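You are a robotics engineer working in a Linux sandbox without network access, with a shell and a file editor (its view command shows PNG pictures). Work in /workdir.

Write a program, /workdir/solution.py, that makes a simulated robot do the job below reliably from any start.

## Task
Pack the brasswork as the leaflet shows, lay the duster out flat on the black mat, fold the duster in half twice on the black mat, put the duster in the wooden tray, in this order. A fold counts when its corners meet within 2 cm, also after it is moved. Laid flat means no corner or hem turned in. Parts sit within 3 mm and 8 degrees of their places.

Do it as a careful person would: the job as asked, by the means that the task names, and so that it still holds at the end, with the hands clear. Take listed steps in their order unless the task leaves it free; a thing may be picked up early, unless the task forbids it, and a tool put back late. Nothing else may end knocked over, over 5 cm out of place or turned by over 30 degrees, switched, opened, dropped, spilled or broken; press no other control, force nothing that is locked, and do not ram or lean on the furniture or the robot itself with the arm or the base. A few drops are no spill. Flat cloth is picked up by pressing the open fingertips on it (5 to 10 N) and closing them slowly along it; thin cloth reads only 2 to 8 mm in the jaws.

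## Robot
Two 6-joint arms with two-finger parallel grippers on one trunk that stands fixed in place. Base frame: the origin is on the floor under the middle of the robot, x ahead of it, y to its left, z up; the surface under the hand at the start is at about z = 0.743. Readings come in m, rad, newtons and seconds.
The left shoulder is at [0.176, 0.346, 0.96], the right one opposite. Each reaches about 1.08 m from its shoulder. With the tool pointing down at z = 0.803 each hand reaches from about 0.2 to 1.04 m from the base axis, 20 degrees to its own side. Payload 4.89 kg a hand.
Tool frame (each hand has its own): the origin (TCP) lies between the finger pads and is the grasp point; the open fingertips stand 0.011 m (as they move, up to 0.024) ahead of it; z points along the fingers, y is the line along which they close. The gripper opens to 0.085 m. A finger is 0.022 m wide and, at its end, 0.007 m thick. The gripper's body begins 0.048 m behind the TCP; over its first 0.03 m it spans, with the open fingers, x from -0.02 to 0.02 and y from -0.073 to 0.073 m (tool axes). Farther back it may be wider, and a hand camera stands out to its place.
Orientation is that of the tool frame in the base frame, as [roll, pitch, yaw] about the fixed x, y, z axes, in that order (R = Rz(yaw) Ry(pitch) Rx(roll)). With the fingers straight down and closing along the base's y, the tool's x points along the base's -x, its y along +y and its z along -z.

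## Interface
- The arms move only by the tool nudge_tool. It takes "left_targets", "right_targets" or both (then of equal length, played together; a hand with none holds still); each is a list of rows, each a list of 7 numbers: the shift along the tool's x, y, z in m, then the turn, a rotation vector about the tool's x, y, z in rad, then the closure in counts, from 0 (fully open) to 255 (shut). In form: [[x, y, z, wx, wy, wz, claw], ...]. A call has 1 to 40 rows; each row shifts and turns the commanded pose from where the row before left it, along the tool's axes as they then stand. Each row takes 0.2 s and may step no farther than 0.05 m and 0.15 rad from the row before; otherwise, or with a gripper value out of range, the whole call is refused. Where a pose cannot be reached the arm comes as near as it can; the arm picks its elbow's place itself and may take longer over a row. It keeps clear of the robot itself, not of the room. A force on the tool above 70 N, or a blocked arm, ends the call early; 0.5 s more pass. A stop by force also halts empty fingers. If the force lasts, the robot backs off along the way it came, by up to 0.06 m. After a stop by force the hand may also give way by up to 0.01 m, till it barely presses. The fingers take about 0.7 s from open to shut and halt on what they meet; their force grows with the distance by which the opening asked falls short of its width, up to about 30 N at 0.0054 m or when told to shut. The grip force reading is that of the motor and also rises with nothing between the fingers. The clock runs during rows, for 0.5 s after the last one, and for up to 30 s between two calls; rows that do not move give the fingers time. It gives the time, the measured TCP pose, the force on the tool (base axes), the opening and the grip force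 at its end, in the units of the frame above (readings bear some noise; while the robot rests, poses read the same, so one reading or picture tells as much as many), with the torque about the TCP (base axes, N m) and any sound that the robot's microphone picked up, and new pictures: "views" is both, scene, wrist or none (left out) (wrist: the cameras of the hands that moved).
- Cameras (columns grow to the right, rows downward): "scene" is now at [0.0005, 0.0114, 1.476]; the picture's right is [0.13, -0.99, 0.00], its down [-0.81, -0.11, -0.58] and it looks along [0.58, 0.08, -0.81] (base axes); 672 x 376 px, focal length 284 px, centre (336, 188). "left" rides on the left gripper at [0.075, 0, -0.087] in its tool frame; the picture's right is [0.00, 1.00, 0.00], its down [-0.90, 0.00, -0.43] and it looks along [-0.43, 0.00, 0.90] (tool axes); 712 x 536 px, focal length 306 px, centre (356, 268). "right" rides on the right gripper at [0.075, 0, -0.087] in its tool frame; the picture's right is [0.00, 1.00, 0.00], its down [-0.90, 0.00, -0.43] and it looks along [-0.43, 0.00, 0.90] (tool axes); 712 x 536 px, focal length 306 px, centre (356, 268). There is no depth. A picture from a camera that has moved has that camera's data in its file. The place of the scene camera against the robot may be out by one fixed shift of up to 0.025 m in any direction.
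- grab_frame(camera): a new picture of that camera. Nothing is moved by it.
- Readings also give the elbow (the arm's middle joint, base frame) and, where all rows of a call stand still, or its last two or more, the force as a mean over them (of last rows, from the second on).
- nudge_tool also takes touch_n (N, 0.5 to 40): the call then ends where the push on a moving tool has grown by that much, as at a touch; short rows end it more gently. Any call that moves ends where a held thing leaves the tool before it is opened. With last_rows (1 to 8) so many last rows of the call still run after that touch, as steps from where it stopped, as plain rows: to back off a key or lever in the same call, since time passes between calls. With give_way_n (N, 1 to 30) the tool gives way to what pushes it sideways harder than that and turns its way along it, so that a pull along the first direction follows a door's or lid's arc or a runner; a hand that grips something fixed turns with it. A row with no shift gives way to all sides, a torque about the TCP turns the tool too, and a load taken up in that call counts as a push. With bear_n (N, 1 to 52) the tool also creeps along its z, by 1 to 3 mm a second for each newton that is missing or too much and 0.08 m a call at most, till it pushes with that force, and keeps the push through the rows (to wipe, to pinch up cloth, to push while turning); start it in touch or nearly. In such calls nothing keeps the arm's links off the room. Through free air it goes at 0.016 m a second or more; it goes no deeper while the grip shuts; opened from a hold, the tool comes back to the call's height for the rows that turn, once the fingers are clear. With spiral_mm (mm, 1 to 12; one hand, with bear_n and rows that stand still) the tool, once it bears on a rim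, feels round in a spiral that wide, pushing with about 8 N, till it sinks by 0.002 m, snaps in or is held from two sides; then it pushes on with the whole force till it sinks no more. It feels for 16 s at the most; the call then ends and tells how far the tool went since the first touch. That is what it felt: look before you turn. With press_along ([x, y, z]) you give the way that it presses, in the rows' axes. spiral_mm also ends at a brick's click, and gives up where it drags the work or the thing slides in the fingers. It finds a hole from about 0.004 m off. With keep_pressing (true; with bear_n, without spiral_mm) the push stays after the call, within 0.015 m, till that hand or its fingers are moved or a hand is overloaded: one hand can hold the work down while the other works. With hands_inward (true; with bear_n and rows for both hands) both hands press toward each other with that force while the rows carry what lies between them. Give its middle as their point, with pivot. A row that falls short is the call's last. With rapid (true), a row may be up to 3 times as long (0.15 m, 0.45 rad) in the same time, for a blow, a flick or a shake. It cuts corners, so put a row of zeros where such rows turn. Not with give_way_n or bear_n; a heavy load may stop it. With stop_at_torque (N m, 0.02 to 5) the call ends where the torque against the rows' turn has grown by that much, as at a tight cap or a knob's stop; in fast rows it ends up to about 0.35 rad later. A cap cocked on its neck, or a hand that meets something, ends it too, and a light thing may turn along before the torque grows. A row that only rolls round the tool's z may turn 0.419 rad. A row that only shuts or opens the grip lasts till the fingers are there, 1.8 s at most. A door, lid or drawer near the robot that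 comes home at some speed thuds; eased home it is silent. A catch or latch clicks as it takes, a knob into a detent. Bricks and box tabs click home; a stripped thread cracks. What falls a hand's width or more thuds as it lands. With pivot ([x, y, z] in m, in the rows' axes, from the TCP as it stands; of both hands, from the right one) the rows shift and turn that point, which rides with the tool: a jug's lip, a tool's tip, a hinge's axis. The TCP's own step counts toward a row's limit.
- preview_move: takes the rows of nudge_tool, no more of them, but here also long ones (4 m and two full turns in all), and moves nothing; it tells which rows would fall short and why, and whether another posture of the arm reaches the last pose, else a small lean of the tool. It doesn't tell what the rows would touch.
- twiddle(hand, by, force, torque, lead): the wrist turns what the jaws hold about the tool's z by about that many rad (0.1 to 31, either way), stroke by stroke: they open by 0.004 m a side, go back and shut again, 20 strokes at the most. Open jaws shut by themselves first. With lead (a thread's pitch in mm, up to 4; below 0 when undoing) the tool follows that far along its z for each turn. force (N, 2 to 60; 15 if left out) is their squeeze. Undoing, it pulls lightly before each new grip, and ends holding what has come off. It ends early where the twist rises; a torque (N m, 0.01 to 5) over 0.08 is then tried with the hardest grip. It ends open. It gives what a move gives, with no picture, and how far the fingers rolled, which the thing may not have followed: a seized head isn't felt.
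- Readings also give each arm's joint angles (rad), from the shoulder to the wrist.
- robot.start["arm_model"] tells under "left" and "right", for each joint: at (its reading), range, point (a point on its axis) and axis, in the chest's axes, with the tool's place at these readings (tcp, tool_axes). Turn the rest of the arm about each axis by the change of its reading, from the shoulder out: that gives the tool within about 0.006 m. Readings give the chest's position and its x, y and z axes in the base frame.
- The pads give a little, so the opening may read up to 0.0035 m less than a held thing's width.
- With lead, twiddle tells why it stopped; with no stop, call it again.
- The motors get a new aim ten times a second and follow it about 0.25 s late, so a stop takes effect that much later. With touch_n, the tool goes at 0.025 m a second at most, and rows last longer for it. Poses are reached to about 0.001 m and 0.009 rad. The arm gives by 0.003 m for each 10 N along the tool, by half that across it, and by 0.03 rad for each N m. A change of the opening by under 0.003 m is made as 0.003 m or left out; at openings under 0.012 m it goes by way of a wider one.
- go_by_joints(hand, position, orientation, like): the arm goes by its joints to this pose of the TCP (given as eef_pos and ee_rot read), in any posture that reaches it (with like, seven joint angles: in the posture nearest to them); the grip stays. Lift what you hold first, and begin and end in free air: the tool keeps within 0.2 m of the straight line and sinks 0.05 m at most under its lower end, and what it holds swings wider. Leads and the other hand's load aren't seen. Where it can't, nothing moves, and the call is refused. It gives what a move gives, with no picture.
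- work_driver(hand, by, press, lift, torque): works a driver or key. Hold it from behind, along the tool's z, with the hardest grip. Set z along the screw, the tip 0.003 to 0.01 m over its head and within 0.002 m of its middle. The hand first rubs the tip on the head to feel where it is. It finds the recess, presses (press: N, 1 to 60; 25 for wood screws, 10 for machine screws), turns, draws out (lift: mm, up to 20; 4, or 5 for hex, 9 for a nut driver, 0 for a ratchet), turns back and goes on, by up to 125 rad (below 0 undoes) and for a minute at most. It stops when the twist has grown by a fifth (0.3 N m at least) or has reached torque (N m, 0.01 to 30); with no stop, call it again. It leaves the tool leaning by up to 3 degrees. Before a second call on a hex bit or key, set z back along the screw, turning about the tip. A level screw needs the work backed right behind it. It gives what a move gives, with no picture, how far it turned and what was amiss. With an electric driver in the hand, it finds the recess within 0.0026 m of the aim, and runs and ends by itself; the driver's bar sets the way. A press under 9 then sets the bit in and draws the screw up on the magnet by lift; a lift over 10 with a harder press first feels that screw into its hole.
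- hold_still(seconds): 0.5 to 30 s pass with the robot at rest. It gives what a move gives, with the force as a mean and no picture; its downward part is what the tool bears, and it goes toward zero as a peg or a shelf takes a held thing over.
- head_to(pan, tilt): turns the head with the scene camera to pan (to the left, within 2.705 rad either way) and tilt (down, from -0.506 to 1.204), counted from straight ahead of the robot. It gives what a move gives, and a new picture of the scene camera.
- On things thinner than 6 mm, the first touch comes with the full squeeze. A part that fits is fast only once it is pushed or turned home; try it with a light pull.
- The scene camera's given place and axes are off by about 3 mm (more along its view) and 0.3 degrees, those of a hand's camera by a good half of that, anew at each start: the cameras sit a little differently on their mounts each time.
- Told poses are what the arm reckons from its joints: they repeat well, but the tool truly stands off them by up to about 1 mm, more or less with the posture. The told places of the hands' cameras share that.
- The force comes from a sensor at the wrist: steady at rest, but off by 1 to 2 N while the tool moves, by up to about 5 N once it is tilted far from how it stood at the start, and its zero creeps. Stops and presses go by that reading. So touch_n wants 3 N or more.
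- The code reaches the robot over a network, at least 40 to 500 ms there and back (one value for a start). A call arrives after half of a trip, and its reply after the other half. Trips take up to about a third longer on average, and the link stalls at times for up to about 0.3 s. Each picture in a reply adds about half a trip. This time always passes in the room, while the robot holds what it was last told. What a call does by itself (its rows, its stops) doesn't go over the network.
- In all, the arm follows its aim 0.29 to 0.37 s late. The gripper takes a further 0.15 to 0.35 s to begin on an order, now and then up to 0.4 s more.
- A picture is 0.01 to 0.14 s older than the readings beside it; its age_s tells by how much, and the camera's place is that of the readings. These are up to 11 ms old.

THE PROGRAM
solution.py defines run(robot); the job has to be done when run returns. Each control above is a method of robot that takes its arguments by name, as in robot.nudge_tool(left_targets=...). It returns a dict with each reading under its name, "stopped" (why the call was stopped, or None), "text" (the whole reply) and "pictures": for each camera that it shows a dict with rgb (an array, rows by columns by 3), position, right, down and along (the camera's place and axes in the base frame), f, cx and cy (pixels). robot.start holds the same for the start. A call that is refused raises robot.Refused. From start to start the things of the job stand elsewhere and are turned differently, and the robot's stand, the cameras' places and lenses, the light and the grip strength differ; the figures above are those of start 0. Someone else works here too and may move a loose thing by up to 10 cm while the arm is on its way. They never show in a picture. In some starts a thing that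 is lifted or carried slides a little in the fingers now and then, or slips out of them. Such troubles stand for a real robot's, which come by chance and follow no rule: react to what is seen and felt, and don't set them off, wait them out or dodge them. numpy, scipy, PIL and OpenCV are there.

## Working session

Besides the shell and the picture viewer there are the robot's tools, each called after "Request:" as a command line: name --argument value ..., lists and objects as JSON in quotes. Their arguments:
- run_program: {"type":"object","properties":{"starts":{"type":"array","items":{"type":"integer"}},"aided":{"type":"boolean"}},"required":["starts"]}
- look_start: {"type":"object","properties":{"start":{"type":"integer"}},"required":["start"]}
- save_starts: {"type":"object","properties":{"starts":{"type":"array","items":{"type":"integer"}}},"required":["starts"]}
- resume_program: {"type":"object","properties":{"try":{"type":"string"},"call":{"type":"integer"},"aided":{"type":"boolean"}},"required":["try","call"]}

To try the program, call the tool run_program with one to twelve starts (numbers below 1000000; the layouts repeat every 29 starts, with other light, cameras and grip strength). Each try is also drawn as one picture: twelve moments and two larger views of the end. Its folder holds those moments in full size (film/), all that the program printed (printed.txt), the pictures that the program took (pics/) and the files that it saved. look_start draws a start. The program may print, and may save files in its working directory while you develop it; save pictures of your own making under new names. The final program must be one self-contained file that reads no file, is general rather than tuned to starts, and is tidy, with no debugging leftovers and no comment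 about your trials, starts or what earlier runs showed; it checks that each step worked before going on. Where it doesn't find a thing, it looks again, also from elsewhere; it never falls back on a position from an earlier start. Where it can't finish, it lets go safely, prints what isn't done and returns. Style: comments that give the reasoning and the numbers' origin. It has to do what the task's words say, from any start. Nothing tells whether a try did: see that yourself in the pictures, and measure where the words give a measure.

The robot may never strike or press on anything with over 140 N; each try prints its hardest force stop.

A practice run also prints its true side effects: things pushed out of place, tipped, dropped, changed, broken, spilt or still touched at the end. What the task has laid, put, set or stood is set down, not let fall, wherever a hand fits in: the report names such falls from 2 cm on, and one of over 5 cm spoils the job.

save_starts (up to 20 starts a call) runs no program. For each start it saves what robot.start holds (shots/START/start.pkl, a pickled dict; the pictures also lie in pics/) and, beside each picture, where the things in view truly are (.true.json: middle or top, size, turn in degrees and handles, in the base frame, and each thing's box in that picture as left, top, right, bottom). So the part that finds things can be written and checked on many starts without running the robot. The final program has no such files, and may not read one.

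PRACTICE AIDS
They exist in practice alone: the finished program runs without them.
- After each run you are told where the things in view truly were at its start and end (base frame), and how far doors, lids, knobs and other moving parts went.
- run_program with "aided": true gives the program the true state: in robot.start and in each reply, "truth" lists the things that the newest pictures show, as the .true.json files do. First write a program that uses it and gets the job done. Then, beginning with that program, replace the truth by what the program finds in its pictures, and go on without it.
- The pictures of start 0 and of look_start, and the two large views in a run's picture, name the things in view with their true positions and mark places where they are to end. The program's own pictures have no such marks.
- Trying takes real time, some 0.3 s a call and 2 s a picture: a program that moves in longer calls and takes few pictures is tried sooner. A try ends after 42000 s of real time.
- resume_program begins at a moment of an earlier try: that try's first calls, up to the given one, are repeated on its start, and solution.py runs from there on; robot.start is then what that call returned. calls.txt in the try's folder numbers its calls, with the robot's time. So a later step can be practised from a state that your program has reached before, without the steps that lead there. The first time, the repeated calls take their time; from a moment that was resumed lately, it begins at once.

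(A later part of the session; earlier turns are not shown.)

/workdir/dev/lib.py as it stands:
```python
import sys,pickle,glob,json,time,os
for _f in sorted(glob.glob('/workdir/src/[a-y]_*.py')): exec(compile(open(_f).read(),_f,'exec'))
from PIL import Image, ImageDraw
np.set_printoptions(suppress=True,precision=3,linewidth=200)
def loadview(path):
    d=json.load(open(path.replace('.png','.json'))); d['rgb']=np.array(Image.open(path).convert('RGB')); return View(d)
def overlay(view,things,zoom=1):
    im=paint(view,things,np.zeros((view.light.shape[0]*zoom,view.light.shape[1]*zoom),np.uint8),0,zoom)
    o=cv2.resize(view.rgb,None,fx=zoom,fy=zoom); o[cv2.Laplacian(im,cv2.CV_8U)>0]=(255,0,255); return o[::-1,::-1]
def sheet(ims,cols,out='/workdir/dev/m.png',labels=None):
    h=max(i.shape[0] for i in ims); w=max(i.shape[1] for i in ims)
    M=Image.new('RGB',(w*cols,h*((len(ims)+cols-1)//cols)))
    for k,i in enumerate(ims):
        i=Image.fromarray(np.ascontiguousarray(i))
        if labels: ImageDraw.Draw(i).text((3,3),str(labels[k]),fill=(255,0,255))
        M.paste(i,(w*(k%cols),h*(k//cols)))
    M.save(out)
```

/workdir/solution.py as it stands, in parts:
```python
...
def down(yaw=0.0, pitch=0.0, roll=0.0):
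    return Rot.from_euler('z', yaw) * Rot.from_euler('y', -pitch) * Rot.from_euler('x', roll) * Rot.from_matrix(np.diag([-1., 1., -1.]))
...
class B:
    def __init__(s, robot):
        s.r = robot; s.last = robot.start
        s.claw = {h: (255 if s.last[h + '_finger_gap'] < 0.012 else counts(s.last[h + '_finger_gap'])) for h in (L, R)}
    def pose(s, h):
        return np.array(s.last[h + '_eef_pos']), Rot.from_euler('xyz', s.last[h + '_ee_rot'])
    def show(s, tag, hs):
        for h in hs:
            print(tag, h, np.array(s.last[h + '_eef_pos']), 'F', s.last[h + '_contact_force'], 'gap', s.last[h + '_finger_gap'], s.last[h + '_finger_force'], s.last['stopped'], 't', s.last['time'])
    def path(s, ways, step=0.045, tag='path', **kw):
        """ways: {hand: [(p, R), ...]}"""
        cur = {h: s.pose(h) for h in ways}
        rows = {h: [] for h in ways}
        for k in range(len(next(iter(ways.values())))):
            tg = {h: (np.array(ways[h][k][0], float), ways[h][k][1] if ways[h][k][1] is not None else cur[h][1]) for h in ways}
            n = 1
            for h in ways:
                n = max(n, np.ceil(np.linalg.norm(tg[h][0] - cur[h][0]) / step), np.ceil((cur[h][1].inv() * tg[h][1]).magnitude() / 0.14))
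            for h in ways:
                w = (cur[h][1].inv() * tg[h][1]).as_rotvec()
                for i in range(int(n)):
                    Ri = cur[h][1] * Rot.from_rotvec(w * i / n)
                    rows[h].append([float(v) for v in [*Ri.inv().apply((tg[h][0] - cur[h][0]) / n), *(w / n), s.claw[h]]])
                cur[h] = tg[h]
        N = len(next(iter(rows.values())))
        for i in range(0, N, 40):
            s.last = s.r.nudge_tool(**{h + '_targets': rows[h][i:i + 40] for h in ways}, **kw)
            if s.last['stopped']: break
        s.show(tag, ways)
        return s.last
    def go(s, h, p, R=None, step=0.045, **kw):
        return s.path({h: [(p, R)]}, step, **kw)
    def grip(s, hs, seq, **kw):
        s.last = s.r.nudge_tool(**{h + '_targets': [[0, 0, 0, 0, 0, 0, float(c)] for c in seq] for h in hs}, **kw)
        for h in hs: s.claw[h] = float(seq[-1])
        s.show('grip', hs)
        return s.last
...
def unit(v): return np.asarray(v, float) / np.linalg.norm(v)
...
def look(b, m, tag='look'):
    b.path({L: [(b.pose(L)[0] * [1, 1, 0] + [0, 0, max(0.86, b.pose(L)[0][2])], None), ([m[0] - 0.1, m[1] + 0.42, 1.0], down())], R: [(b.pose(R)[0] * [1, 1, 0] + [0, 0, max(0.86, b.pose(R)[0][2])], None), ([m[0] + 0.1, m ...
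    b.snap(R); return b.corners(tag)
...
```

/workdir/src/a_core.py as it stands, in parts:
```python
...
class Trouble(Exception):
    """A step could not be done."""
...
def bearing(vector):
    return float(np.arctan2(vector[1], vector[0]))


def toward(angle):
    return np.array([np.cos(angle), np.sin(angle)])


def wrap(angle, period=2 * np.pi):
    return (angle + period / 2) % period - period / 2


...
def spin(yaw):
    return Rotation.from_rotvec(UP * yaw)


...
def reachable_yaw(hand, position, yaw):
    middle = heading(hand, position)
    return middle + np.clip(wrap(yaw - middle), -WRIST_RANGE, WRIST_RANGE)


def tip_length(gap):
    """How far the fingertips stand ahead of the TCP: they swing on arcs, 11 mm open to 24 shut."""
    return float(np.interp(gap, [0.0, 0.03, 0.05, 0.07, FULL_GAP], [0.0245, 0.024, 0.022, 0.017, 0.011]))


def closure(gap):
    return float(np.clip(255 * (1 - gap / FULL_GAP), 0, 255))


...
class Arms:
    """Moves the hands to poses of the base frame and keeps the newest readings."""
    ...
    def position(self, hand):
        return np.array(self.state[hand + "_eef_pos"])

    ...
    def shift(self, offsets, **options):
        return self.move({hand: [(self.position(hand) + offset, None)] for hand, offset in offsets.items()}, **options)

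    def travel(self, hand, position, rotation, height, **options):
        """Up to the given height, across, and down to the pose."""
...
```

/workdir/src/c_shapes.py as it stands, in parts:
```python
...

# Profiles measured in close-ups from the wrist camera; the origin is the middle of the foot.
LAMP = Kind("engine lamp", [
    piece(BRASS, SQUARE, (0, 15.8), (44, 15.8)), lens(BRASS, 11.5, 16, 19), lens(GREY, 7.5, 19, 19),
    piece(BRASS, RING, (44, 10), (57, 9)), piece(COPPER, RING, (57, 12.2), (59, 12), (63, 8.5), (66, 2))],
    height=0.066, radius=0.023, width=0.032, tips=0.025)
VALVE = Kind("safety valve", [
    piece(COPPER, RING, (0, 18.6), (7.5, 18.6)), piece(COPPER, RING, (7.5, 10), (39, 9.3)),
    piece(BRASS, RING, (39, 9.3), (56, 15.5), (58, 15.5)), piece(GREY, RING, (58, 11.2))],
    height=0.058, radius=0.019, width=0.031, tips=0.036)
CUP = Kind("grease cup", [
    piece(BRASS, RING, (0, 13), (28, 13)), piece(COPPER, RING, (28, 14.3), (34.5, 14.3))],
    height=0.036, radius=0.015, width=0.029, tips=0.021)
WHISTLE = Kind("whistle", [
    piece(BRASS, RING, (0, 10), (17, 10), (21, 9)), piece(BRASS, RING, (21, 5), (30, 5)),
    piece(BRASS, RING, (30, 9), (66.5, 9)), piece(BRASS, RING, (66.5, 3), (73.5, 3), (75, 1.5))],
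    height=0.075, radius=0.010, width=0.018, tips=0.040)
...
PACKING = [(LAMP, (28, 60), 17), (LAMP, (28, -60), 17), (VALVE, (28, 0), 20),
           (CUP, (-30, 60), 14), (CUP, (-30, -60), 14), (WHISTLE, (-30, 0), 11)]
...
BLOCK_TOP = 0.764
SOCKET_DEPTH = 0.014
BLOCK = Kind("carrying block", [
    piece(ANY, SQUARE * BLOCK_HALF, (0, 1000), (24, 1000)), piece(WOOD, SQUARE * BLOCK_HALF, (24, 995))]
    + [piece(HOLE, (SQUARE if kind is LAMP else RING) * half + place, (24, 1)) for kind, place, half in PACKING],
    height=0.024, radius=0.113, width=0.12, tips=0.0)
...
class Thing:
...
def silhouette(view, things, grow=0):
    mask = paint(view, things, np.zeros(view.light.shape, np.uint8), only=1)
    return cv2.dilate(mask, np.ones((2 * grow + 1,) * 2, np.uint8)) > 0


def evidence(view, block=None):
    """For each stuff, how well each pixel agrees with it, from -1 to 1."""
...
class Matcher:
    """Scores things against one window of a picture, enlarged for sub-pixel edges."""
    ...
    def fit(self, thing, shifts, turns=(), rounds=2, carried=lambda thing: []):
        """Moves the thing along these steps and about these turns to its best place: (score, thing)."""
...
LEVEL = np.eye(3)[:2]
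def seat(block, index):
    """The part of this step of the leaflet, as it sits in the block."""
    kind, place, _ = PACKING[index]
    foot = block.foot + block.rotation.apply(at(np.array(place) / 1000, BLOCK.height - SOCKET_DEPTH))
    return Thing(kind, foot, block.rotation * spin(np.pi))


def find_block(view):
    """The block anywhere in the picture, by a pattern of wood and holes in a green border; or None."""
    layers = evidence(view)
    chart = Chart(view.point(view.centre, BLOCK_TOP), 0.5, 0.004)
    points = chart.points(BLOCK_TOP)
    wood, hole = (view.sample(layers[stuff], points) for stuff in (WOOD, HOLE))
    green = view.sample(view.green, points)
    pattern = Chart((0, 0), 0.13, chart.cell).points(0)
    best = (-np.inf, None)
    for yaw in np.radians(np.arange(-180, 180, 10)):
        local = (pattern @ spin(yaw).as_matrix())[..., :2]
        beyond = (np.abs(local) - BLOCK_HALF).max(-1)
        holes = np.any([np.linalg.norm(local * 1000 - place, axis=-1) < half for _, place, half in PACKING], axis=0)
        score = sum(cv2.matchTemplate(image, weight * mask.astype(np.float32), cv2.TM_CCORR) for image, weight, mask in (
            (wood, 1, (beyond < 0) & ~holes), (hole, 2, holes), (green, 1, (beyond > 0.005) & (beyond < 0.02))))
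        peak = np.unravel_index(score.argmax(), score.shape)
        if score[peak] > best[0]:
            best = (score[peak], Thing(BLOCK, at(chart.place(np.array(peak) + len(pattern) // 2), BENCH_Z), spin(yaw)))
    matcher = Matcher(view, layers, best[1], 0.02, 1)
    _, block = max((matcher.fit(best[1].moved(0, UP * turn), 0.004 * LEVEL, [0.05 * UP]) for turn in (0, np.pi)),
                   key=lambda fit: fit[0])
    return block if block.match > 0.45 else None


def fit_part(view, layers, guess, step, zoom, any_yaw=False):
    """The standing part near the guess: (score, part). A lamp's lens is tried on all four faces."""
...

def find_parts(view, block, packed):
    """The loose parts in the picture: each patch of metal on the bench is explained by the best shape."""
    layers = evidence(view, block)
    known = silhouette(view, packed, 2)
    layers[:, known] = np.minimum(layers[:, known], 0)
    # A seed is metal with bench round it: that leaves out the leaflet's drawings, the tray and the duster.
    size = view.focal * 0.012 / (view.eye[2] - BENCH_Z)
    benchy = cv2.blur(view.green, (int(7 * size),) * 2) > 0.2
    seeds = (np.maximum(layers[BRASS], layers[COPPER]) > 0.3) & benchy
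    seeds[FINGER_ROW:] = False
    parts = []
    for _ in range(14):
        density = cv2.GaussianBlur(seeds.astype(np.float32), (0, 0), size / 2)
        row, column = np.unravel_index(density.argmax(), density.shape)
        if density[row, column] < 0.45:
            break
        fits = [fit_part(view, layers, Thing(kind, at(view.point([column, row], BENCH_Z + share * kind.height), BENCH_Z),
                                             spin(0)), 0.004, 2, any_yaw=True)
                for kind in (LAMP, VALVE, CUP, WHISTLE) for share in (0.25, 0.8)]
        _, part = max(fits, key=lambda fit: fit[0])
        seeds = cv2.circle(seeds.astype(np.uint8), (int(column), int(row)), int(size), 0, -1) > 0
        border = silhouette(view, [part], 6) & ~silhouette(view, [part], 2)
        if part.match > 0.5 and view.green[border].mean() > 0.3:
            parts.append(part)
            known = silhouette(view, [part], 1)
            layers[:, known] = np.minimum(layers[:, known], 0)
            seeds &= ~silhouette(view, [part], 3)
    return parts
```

```bash
cd /workdir; python - <<'E'
s=open('src/c_shapes.py').read()
s=s.replace("# Profiles measured in close-ups from the wrist camera; the origin is the middle of the foot.","# Profiles measured in close-ups from the wrist camera; the origin is the middle of the foot.\n# They begin 2 mm up, because the lowest rim mirrors the bench and doesn't show as metal.")
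s=s.replace("(0, 15.8), (44","(2, 15.8), (44").replace("(0, 18.6), (7.5","(1, 18.6), (7.5").replace("(0, 13), (28","(2, 13), (28").replace("(0, 10), (17","(2, 10), (17").replace("They begin 2 mm up","They begin 1 or 2 mm up")
s=s.replace("        if part.match > 0.5 and view.green[border].mean() > 0.3:\n","        whole = not (border[[0, -1]].any() or border[:, [0, -1]].any())\n        if part.match > 0.5 and whole and view.green[border].mean() > 0.3:\n")
open('src/c_shapes.py','w').write(s)
E
python dev/t2.py | grep -v '^[34]'
cat > src/d_brass.py <<'E'

# ----------------------------------------------------------------------- packing the brasswork

CLEAR_Z = 0.865  # with the TCP this high the fingertips pass over every part, loose or packed
SURVEY_Z = 1.09  # from here one picture takes in the block and the parts, and the hand clears the leaflet
LOOKOUTS = [(0.55, 0.50), (0.68, 0.45), (0.45, 0.55), (0.60, 0.25), (0.60, 0.70), (0.60, 0.05)]


def finger_room(part, yaw, others):
    """The least distance from the open fingers, round this part, to the other parts."""
    half = part.kind.width / 2 + 0.007
    # (half width, from, to along the closing line, height over the tips): the pads, then the knuckles.
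    boxes = [(0.011, half, half + 0.013, 0.0), (0.020, 0.0, half + 0.035, 0.032)]
    room = 0.02
    for other in others:
        x, y, _ = np.abs(spin(-yaw).apply(other.foot - part.foot))
        for width, near, far, over in boxes:
            if other.foot[2] + other.kind.height > part.foot[2] + part.kind.tips + over - 0.003:
                distance = np.hypot(max(x - width, 0), max(near - y, y - far, 0))
                room = min(room, distance - other.kind.radius)
    return room


class Packer:
    """The left hand puts the six parts into the block, in the leaflet's order."""

    def __init__(self, arms):
        self.arms = arms
        self.block = None
        self.loose = []
        self.filled = set()
        self.surveys = 0

    def packed(self, block=None):
        return [seat(block or self.block, index) for index in sorted(self.filled)]

    def pack(self):
        self.locate_block()
        self.calibrate()
        for _ in range(4 * len(PACKING)):
            todo = [index for index in range(len(PACKING)) if index not in self.filled]
            if not todo:
                self.inspect()
                if len(self.filled) == len(PACKING):
                    return
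                continue
            held = self.pick(PACKING[todo[0]][0])
            if held is not None and self.insert(held, todo[0]):
                self.filled.add(todo[0])
        raise Trouble("the parts would not all go into the block")

    # Looking

    def look_from(self, xy, yaw=0.0):
        self.arms.claw[LEFT] = 0
        self.arms.travel(LEFT, at(xy, SURVEY_Z), down(yaw, -0.25), CLEAR_Z, rest=1)
        return self.arms.look(LEFT)

    def locate_block(self):
        for xy in LOOKOUTS:
            self.block = find_block(self.look_from(xy))
            if self.block is not None:
                return
        raise Trouble("the carrying block is not to be seen")

    def refit_block(self, view, hidden=(), depth=False):
        """The block near its known place in this picture; with depth, also along the line of sight."""
        layers = evidence(view)
        layers[:, silhouette(view, hidden, 3)] = 0
        steps = np.vstack([LEVEL, unit(self.block.middle - view.eye)]) if depth else LEVEL
        return Matcher(view, layers, self.block, 0.012, 2).fit(self.block, 0.002 * steps, [0.01 * UP], carried=self.packed)[1]

    def calibrate(self):
        """Finds how the camera is off on its mount. The sockets leave a millimetre of play, the camera
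        may be out by two; but its error turns with the wrist, and the block stays where it is."""
        for _ in range(3):
            sums, seen, blocks = [], [], []
            self.arms.camera_error[LEFT] = np.zeros(3)
            for yaw in (-1.5, 0.0, 1.5):
                # With the TCP 45 mm past the block's middle, no finger hides a socket.
                self.arms.travel(LEFT, at(self.block.foot[:2] + 0.045 * toward(yaw), 0.875), down(yaw), CLEAR_Z, rest=2)
                blocks.append(self.refit_block(self.arms.look(LEFT), depth=True))
                sums.append(np.c_[np.eye(3)[:, :2], -self.arms.rotation(LEFT).as_matrix()])
                seen.append(blocks[-1].foot - BENCH_Z * UP)
            answer = np.linalg.lstsq(np.vstack(sums), np.hstack(seen), rcond=None)[0]
            misfit = np.abs(np.vstack(sums) @ answer - np.hstack(seen)).max()
            if misfit < 0.0015 and min(block.match for block in blocks) > 0.7:
                self.arms.camera_error[LEFT] = answer[2:]
                self.block = Thing(BLOCK, at(answer, BENCH_Z), Rotation.concatenate([b.rotation for b in blocks]).mean())
                return
            self.locate_block()
        raise Trouble("the carrying block could not be measured")

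    def survey(self):
        """Looks for the loose parts, from another side each time: glare and hidden places change with it."""
        offsets = [(0.0, 0.06), (-0.06, 0.0), (0.07, 0.12), (0.0, -0.15), (-0.05, 0.18), (0.12, -0.05)]
        view = self.look_from(self.block.foot[:2] + offsets[self.surveys % len(offsets)])
        self.surveys += 1
        if self.refit_block(view).match < 0.5:
            self.block = find_block(view) or self.block
        self.loose = find_parts(view, self.block, self.packed())

    def inspect(self):
        """Strikes from the list of filled sockets each one whose part isn't seen sitting in it."""
        doubted = set(self.filled)
        for side in (0.0, 0.5, -0.5):
            yaw = self.block.yaw + side
            self.arms.claw[LEFT] = 0
            self.arms.travel(LEFT, at(self.block.foot[:2] + 0.03 * toward(yaw), 0.93), down(yaw), CLEAR_Z, rest=2)
            view = self.arms.look(LEFT)
            self.block = self.refit_block(view)
            layers = evidence(view, self.block)
            for index in sorted(doubted):
                wanted = seat(self.block, index)
                _, part = fit_part(view, layers, wanted, 0.002, 2)
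                turned = part.kind is LAMP and abs(wrap(part.yaw - wanted.yaw)) > np.radians(8)
                if part.match > 0.3 and np.linalg.norm(part.foot - wanted.foot) < 0.003 and not turned:
                    doubted.discard(index)
            if not doubted:
                break
        self.filled -= doubted

    # Picking

    def grasp_yaw(self, part):
        if part.kind is LAMP:  # by its plain sides, the lens toward the camera
            return reachable_yaw(LEFT, part.foot, part.yaw + np.pi)
        others = [other for other in self.loose if other is not part] + self.packed()
        return max(self.block.yaw + np.linspace(-np.pi / 2, np.pi / 2, 25),
                   key=lambda yaw: finger_room(part, yaw, others) - 0.003 * abs(yaw - self.block.yaw))

    def close_look(self, part):
        """Stands the hand over the part, ready to grasp, and measures the part from there; or None."""
        self.arms.claw[LEFT] = closure(part.kind.width + 0.014)
        for _ in range(4):
            yaw = self.grasp_yaw(part)
            self.arms.travel(LEFT, at(part.foot, 0.85), down(yaw), CLEAR_Z, rest=2)
            view = self.arms.look(LEFT)
            layers = evidence(view, self.block)
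            _, seen = max((fit_part(view, layers, Thing(kind, part.foot, part.rotation), 0.003, 3)
                           for kind in (LAMP, VALVE, CUP, WHISTLE)), key=lambda fit: fit[0])
            if seen.kind is not part.kind or seen.match < 0.55:
                return None
            moved = np.linalg.norm(seen.foot - part.foot)
            part.foot, part.rotation = seen.foot, seen.rotation
            if moved < 0.008 and abs(wrap(self.grasp_yaw(part) - yaw)) < 0.3:
                return part
        return None

    def pick(self, kind):
        """Takes a part of this kind; returns it in the tool's frame, or None if that failed."""
        arms = self.arms
        for _ in range(7):
            choice = [part for part in self.loose if part.kind is kind]
            if choice:
                break
            self.survey()
        else:
            raise Trouble(f"no loose {kind.name} is to be seen")
        part = max(choice, key=lambda p: finger_room(p, self.grasp_yaw(p), [o for o in self.loose if o is not p]))
        if self.close_look(part) is None:
            self.loose = []
            return None
        rotation = down(self.grasp_yaw(part))
        grasp = part.foot + (kind.tips + tip_length(kind.width)) * UP
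        arms.go(LEFT, grasp + (kind.height - kind.tips + 0.008) * UP, rotation)
        if arms.go(LEFT, grasp, rotation, step=0.01, rest=1, touch_n=8) is None:
            arms.grip([LEFT], kind.width - 0.003, rows=3)
            arms.grip([LEFT], 0.0)
            if abs(arms.gap(LEFT) - kind.width + 0.001) < 0.004:
                self.loose.remove(part)
                return self.in_tool(self.centred(part))
        self.let_go(kind)
        self.loose = []
        return None

    def centred(self, part):
        """The part as the closing jaws have left it: midway between them, a lamp square to them."""
        rotation = self.arms.rotation(LEFT)
        across = rotation.apply([0, 1, 0])
        pads = part.foot + (part.kind.tips + 0.012) * UP
        foot = part.foot - across * ((pads - self.arms.position(LEFT)) @ across)
        return Thing(part.kind, foot, spin(bearing(rotation.apply([1, 0, 0]))))

    def in_tool(self, part):
        back = self.arms.rotation(LEFT).inv()
        return Thing(part.kind, back.apply(part.foot - self.arms.position(LEFT)), back * part.rotation)

    def in_room(self, held):
        rotation = self.arms.rotation(LEFT)
        return Thing(held.kind, self.arms.position(LEFT) + rotation.apply(held.foot), rotation * held.rotation)

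    def let_go(self, kind):
        self.arms.grip([LEFT], kind.width + 0.010, rows=2)
        self.arms.go(LEFT, at(self.arms.position(LEFT), CLEAR_Z), step=0.03)

    # Inserting

    def pose_for(self, held, foot, rotation):
        """The tool's pose that gives the held part this one."""
        tool = rotation * held.rotation.inv()
        return foot - tool.apply(held.foot), tool

    def carry_height(self, start, end):
        """The lowest level for the foot that clears the block and every part near the straight way."""
        height = BLOCK_TOP + 0.022  # from here the camera still sees the socket under the part
        way = (end - start.foot)[:2]
        for other in self.loose + self.packed():
            offset = (other.foot - start.foot)[:2]
            nearest = np.clip(offset @ way / max(way @ way, 1e-9), 0, 1) * way
            passing = np.linalg.norm(offset - nearest) - other.kind.radius
            top = other.foot[2] + other.kind.height + 0.008
            if passing < start.kind.radius + 0.008:
                height = max(height, top)
            elif passing < start.kind.width / 2 + 0.040:  # only the fingers sweep so far
                height = max(height, top - start.kind.tips)
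        return height

    def held_look(self, view, held):
        """The held part as the picture shows it; it may have slid or swung between the pads."""
        part = self.in_room(held)
        x, y, z = self.arms.rotation(LEFT).as_matrix().T
        matcher = Matcher(view, evidence(view, self.block), part, 0.02, 2)
        return matcher.fit(part, [0.002 * x, 0.003 * unit(part.middle - view.eye)], [0.04 * y])[1]

    def insert(self, held, index):
        arms = self.arms
        target = seat(self.block, index)
        part = self.in_room(held)
        height = self.carry_height(part, target.foot)
        hover = self.pose_for(held, at(target.foot, BLOCK_TOP + 0.022), target.rotation)
        arms.go(LEFT, arms.position(LEFT) + (height - part.foot[2]) * UP, step=0.025)
        arms.travel(LEFT, *hover, hover[0][2] + height - BLOCK_TOP - 0.022, step=0.035, rest=2)
        view = arms.look(LEFT)
        seen = self.held_look(view, held)
        block = self.refit_block(view, [seen])
        rim = at(target.foot, BLOCK_TOP + 0.003)
        arms.go(LEFT, *self.pose_for(held, rim, target.rotation), step=0.01, rest=2)
        for _ in range(3):
            miss = (rim - self.in_room(held).foot) * [1, 1, 0]
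            if np.linalg.norm(miss) < 0.0003:
                break
            arms.shift({LEFT: miss}, rest=1)
        arms.shift({LEFT: -(SOCKET_DEPTH + 0.012) * UP}, step=0.004, touch_n=5)
        if self.in_room(held).foot[2] > BLOCK_TOP - 0.006:
            arms.grip([LEFT], 0.0, rows=3, bear_n=8, spiral_mm=4)
        seated = self.in_room(held).foot[2] < BLOCK_TOP - 0.006
        self.let_go(held.kind)
        return seated

E
cat > dev/harness.py <<'E'

# ---- development harness (not part of the final program)
import sys, traceback, pickle, functools
np.set_printoptions(suppress=True, precision=4, linewidth=220)
TRUTH = {'now': None}
class Spy:
    def __init__(s, robot):
        s._r = robot; s.start = robot.start; s.Refused = robot.Refused; s.n = 0; TRUTH['now'] = robot.start.get('truth')
    def __getattr__(s, name):
        f = getattr(s._r, name)
        def call(**kw):
            r = f(**kw); s.n += 1
            if r.get('truth') is not None: TRUTH['now'] = r['truth']
            o = {k: v for k, v in kw.items() if not k.endswith('_targets')}
            line = '  #%d %s %s' % (s.n, name, o or '')
            for h in ('left', 'right'):
                if h + '_targets' in kw:
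                    line += ' %s[%d] %s F%s gap %.4f' % (h[0].upper(), len(kw[h + '_targets']), np.array(r[h + '_eef_pos']), r[h + '_contact_force'], r[h + '_finger_gap'])
            if 'time' in r: line += ' t=%.1f' % r['time']
            if r.get('stopped'): line += ' STOP: ' + r['stopped'][:110]
            tx = r.get('text', '')
            for key in ('short', 'sound', 'heard', 'spiral', 'felt', 'thud'):
                for ln in tx.split('\n'):
                    if key in ln and 'STOP' not in line: line += ' NOTE: ' + ln[:200]; break
            print(line)
            return r
        return call
def true(name): return [t for t in (TRUTH['now'] or []) if t['name'] == name]
def fmt(v):
    if isinstance(v, Thing):
        s = '%s %s yaw %.3f m %.2f' % (v.kind.name, v.foot, v.yaw, v.match)
        up = v.rotation.apply(UP)
        if abs(up[2]) < 0.9999: s += ' up %s' % up
        T = true(v.kind.name)
        if T and v.foot[2] > 0.5:
            t = min(T, key=lambda t: np.linalg.norm(np.array(t['centre']) - v.middle))
            s += ' (err mm %s tilt %s yaw %s)' % (np.round((v.middle + (v.rotation.apply([0.0015, 0, 0]) if v.kind is LAMP else 0) - t['centre']) * 1000, 1), t.get('tilt'), t.get('yaw'))
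        return s
    if isinstance(v, (list, tuple)): return '[' + '; '.join(fmt(x) for x in v) + ']'
    if isinstance(v, np.ndarray) and v.size > 30: return '<%s>' % (v.shape,)
    if isinstance(v, float): return '%.4f' % v
    return repr(v)[:300] if not isinstance(v, np.ndarray) else str(v).replace('\n', '')
def watch(owner, *names, after=None):
    for name in names:
        f = getattr(owner, name) if owner is not None else globals()[name]
        def wrapper(*a, _f=f, _n=name, **k):
            r = _f(*a, **k); print(_n.upper(), fmt(r), after(*a) if after else ''); return r
        if owner is None: globals()[name] = wrapper
        else: setattr(owner, name, wrapper)
def logged(main):
    def run(robot):
        old = sys.stdout; sys.stdout = open('log.txt', 'w', buffering=1)
        try: main(Spy(robot))
        except Exception: traceback.print_exc(file=sys.stdout); traceback.print_exc(file=old)
        finally: sys.stdout.close(); sys.stdout = old
    return run
watch(None, 'find_block', 'find_parts')
watch(Packer, 'refit_block', 'close_look', 'held_look', 'pick', 'carry_height')
watch(Packer, 'calibrate', after=lambda s: (s.arms.camera_error[LEFT], fmt(s.block)))
watch(Packer, 'inspect', after=lambda s: s.filled)
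watch(Packer, 'insert', after=lambda s, h, i: [(t['centre'], t['yaw'], t['tilt']) for t in true(h.kind.name)])
E
cat > dev/e2.py <<'E'
@logged
def run(robot):
    Packer(Arms(robot)).pack()
    print('DONE')
E
cat > dev/build.sh <<'E'
#!/bin/bash
# build.sh [experiment file]
cd /workdir
if [ -z "$1" ]; then cat src/*.py > solution.py; else cat src/*.py dev/harness.py "$@" > solution.py; fi
python -c "import ast;ast.parse(open('solution.py').read())" && python -c "import solution" && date
E
chmod +x dev/build.sh; dev/build.sh dev/e2.py
```

```text
       e[ 0.6 -0.1]0.85 0.3 s[-0.2  0.4]0.87 e[0.9 0.2]0.88 -0.2 g[ 0.3 -0.2]0.77 w[1.  0.1]0.89 g[0.2 1.3]0.87
       e[ 1.1 -0.2]0.87 1.0 s[0.4 0.7]0.89 e[-0.6  0.1]0.91 0.1 g[0.6 0.3]0.88 w[ 0.3 -0.6]0.87 g[0.5 1.1]0.90
       e[ 0.6 -0.3]0.88 0.2 s[0. 0.]0.86 e[0.9 1.2]0.81 -0.3 g[0.9 0. ]0.83 w[ 0.9 -0.7]0.96 g[0.6 0.7]0.91
       e[ 1.2 -0.3]0.91 0.3 s[ 0.4 -0.3]0.84 e[0.9 0.1]0.87 -0.0 g[0.4 0.4]0.88 w[ 0.3 -0.2]0.90 g[0.9 0.1]0.89
       e[ 0.4 -0.3]0.88 -0.1 s[ 0.1 -0. ]0.91 e[0.9 0.1]0.89 -0.0 g[ 0.4 -0.6]0.87 w[0.2 0.1]0.92 g[0.  0.4]0.87
       e[-0.1 -0.8]0.91 0.0 s[ 0.1 -0.9]0.90 e[0.5 0.2]0.89 0.7 g[ 0.6 -0.5]0.87 w[0.5 0.5]0.93 g[0.6 0.3]0.84
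       e[ 0.1 -0.5]0.86 0.7 s[-0.   0.3]0.90 e[0.9 0.7]0.90 0.3 g[ 0.5 -0.5]0.90 w[0.4 0.2]0.90 g[0.8 0.7]0.88
       e[-0.2 -0.2]0.90 -0.1 s[-0.  -0.1]0.88 e[0.4 0. ]0.91 0.4 g[0.1 0. ]0.87 w[0.2 0. ]0.93 g[0.7 0.1]0.88
       e[ 0.3 -0.5]0.85 0.4 s[ 0.5 -0.5]0.87 e[1.6 0.5]0.86 0.6 g[ 1.4 -1. ]0.78 w[0.5 0.2]0.90 g[0.8 0.5]0.88
       e[ 0.7 -1. ]0.89 0.2 s[-0.1 -0.5]0.89 e[0.1 0.3]0.87 0.7 g[ 0.8 -1. ]0.90 w[ 1.1 -0.6]0.94 g[0.9 0.5]0.87
       e[0.8 0.2]0.91 1.1 s[-0.   0.8]0.88 e[1.1 0.1]0.84 -0.1 g[ 0.6 -0.3]0.80 w[0.1 0.2]0.87 g[0.5 1. ]0.88
       e[-0.1  0.5]0.93 0.7 s[0.7 0.4]0.85 e[ 0. -0.]0.84 0.1 g[1.1 0.2]0.83 w[0.5 0. ]0.85 g[0.3 0.2]0.87
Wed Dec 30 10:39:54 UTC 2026
```

Request:
run_program --starts '[30,38,31]' --aided true

```text
start 30: the program ran to its end; ended at 199 s after 125 calls; force stops 1, the hardest at 70 N; side effects: none; picture: runs/011_start30/film.png
truly, at the start (base frame, m): engine lamp middle [0.48, 0.574, 0.773], turned -112.0 degrees; safety valve middle [0.472, 0.479, 0.769], turned -158.0 degrees; engine lamp middle [0.632, 0.635, 0.773], turned 27.0 degrees; grease cup middle [0.566, 0.459, 0.758], turned 110.0 degrees; whistle middle [0.549, 0.4, 0.777], turned 80.0 degrees; grease cup middle [0.529, 0.702, 0.758], turned -57.0 degrees; duster middle [0.857, -0.337, 0.744], its own corners [[0.682, -0.125, 0.745], [0.653, -0.486, 0.746], [1.02, -0.545, 0.741], [1.059, -0.165, 0.741]], 100% lying open; black mat top [0.635, 0.1, 0.743], turned 90.0 degrees; brass tray top [0.57, -0.339, 0.745], turned -90.0 degrees; carrying block middle [0.67, 0.495, 0.752], turned -90.0 degrees; wooden tray middle [0.57, -0.339, 0.754], turned -90.0 degrees
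truly, at the end (base frame, m): engine lamp middle [0.696, 0.436, 0.781], turned -90.0 degrees; safety valve middle [0.697, 0.495, 0.777], turned -158.0 degrees; engine lamp middle [0.695, 0.556, 0.781], turned -90.0 degrees; grease cup middle [0.64, 0.435, 0.766], turned 73.0 degrees; whistle middle [0.64, 0.495, 0.785], turned 80.0 degrees; grease cup middle [0.512, 0.707, 0.758], turned -55.0 degrees; duster middle [0.857, -0.337, 0.744], its own corners [[0.682, -0.125, 0.745], [0.653, -0.486, 0.746], [1.02, -0.545, 0.741], [1.059, -0.165, 0.741]], 100% lying open; black mat top [0.635, 0.1, 0.743], turned 90.0 degrees; brass tray top [0.57, -0.339, 0.745], turned -90.0 degrees; carrying block middle [0.67, 0.495, 0.752], turned -90.0 degrees; wooden tray middle [0.57, -0.339, 0.754], turned -90.0 degrees
Traceback (most recent call last):
  File "solution.py", line 804, in run
    try: main(Spy(robot))
         ~~~~^^^^^^^^^^^^
  File "solution.py", line 815, in run
    Packer(Arms(robot)).pack()
    ~~~~~~~~~~~~~~~~~~~~~~~~^^
  File "solution.py", line 548, in pack
    held = self.pick(PACKING[todo[0]][0])
  File "solution.py", line 798, in wrapper
    r = _f(*a, **k); print(_n.upper(), fmt(r), after(*a) if after else ''); return r
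  File "solution.py", line 660, in pick
    raise Trouble(f"no loose {kind.name} is to be seen")
<run_path>.Trouble: no loose engine lamp is to be seen

start 38: the program ran to its end; ended at 439 s after 248 calls; force stops 0; side effects: none; picture: runs/011_start38/film.png
truly, at the start (base frame, m): engine lamp middle [0.421, 0.66, 0.773], turned 98.0 degrees; safety valve middle [0.392, 0.568, 0.769], turned 82.0 degrees; engine lamp middle [0.418, 0.438, 0.773], turned 93.0 degrees; grease cup middle [0.426, 0.496, 0.758], turned 85.0 degrees; whistle middle [0.33, 0.421, 0.777], turned 167.0 degrees; grease cup middle [0.318, 0.478, 0.758], turned -70.0 degrees; duster middle [0.695, -0.319, 0.745], its own corners [[0.501, -0.133, 0.744], [0.502, -0.489, 0.741], [0.878, -0.511, 0.741], [0.879, -0.128, 0.741]], 100% lying open; black mat top [0.485, 0.1, 0.743], turned 90.0 degrees; brass tray top [0.42, -0.32, 0.745], turned -90.0 degrees; carrying block middle [0.52, 0.495, 0.752], turned -90.0 degrees; leaflet middle [0.801, 0.444, 0.873], turned -83.0 degrees; wooden tray middle [0.42, -0.32, 0.754], turned -90.0 degrees
truly, at the end (base frame, m): engine lamp middle [0.546, 0.554, 0.781], turned -90.0 degrees; safety valve middle [0.547, 0.495, 0.777], turned 81.0 degrees; engine lamp middle [0.545, 0.434, 0.781], turned -90.0 degrees; grease cup middle [0.489, 0.554, 0.766], turned 84.0 degrees; whistle middle [0.33, 0.421, 0.777], turned 167.0 degrees; grease cup middle [0.318, 0.478, 0.758], turned -70.0 degrees; duster middle [0.695, -0.319, 0.745], its own corners [[0.501, -0.133, 0.744], [0.502, -0.489, 0.741], [0.878, -0.511, 0.741], [0.879, -0.128, 0.741]], 100% lying open; black mat top [0.485, 0.1, 0.743], turned 90.0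 degrees; brass tray top [0.42, -0.32, 0.745], turned -90.0 degrees; carrying block middle [0.519, 0.495, 0.752], turned -90.0 degrees; wooden tray middle [0.42, -0.32, 0.754], turned -90.0 degrees
Traceback (most recent call last):
  File "solution.py", line 804, in run
    try: main(Spy(robot))
         ~~~~^^^^^^^^^^^^
  File "solution.py", line 815, in run
    Packer(Arms(robot)).pack()
    ~~~~~~~~~~~~~~~~~~~~~~~~^^
  File "solution.py", line 551, in pack
    raise Trouble("the parts would not all go into the block")
<run_path>.Trouble: the parts would not all go into the block

start 31: the program ran to its end; ended at 323 s after 182 calls; force stops 0; side effects: none; picture: runs/011_start31/film.png
truly, at the start (base frame, m): engine lamp middle [0.463, 0.373, 0.773], turned 7.0 degrees; safety valve middle [0.609, 0.577, 0.769], turned 143.0 degrees; engine lamp middle [0.435, 0.439, 0.773], turned 40.0 degrees; grease cup middle [0.364, 0.313, 0.758], turned -40.0 degrees; whistle middle [0.529, 0.459, 0.777], turned -87.0 degrees; grease cup middle [0.396, 0.367, 0.758], turned 4.0 degrees; duster middle [0.822, -0.454, 0.742], its own corners [[0.67, -0.223, 0.744], [0.603, -0.588, 0.762], [0.964, -0.677, 0.74], [1.04, -0.303, 0.741]], 100% lying open; black mat top [0.585, 0.0, 0.743], turned 90.0 degrees; brass tray top [0.518, -0.453, 0.745], turned -87.0 degrees; carrying block middle [0.62, 0.395, 0.752], turned -90.0 degrees; wooden tray middle [0.518, -0.453, 0.754], turned -87.0 degrees; leaflet middle [0.933, 0.425, 0.873], turned -88.0 degrees
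truly, at the end (base frame, m): engine lamp middle [0.646, 0.336, 0.781], turned -90.0 degrees; safety valve middle [0.647, 0.395, 0.777], turned 142.0 degrees; engine lamp middle [0.485, 0.47, 0.756], turned -164.0 degrees; grease cup middle [0.591, 0.335, 0.766], turned -40.0 degrees; whistle middle [0.59, 0.395, 0.785], turned -87.0 degrees; grease cup middle [0.589, 0.455, 0.766], turned -11.0 degrees; duster middle [0.822, -0.454, 0.742], its own corners [[0.67, -0.223, 0.744], [0.603, -0.588, 0.762], [0.964, -0.677, 0.74], [1.04, -0.303, 0.741]], 100% lying open; black mat top [0.585, 0.0, 0.743], turned 90.0 degrees; brass tray top [0.518, -0.453, 0.745], turned -87.0 degrees; carrying block middle [0.62, 0.395, 0.752], turned -90.0 degrees; wooden tray middle [0.518, -0.453, 0.754], turned -87.0 degrees; leaflet middle [0.933, 0.425, 0.873], turned -88.0 degrees
Traceback (most recent call last):
  File "solution.py", line 804, in run
    try: main(Spy(robot))
         ~~~~^^^^^^^^^^^^
  File "solution.py", line 815, in run
    Packer(Arms(robot)).pack()
    ~~~~~~~~~~~~~~~~~~~~~~~~^^
  File "solution.py", line 551, in pack
    raise Trouble("the parts would not all go into the block")
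<run_path>.Trouble: the parts would not all go into the block
```

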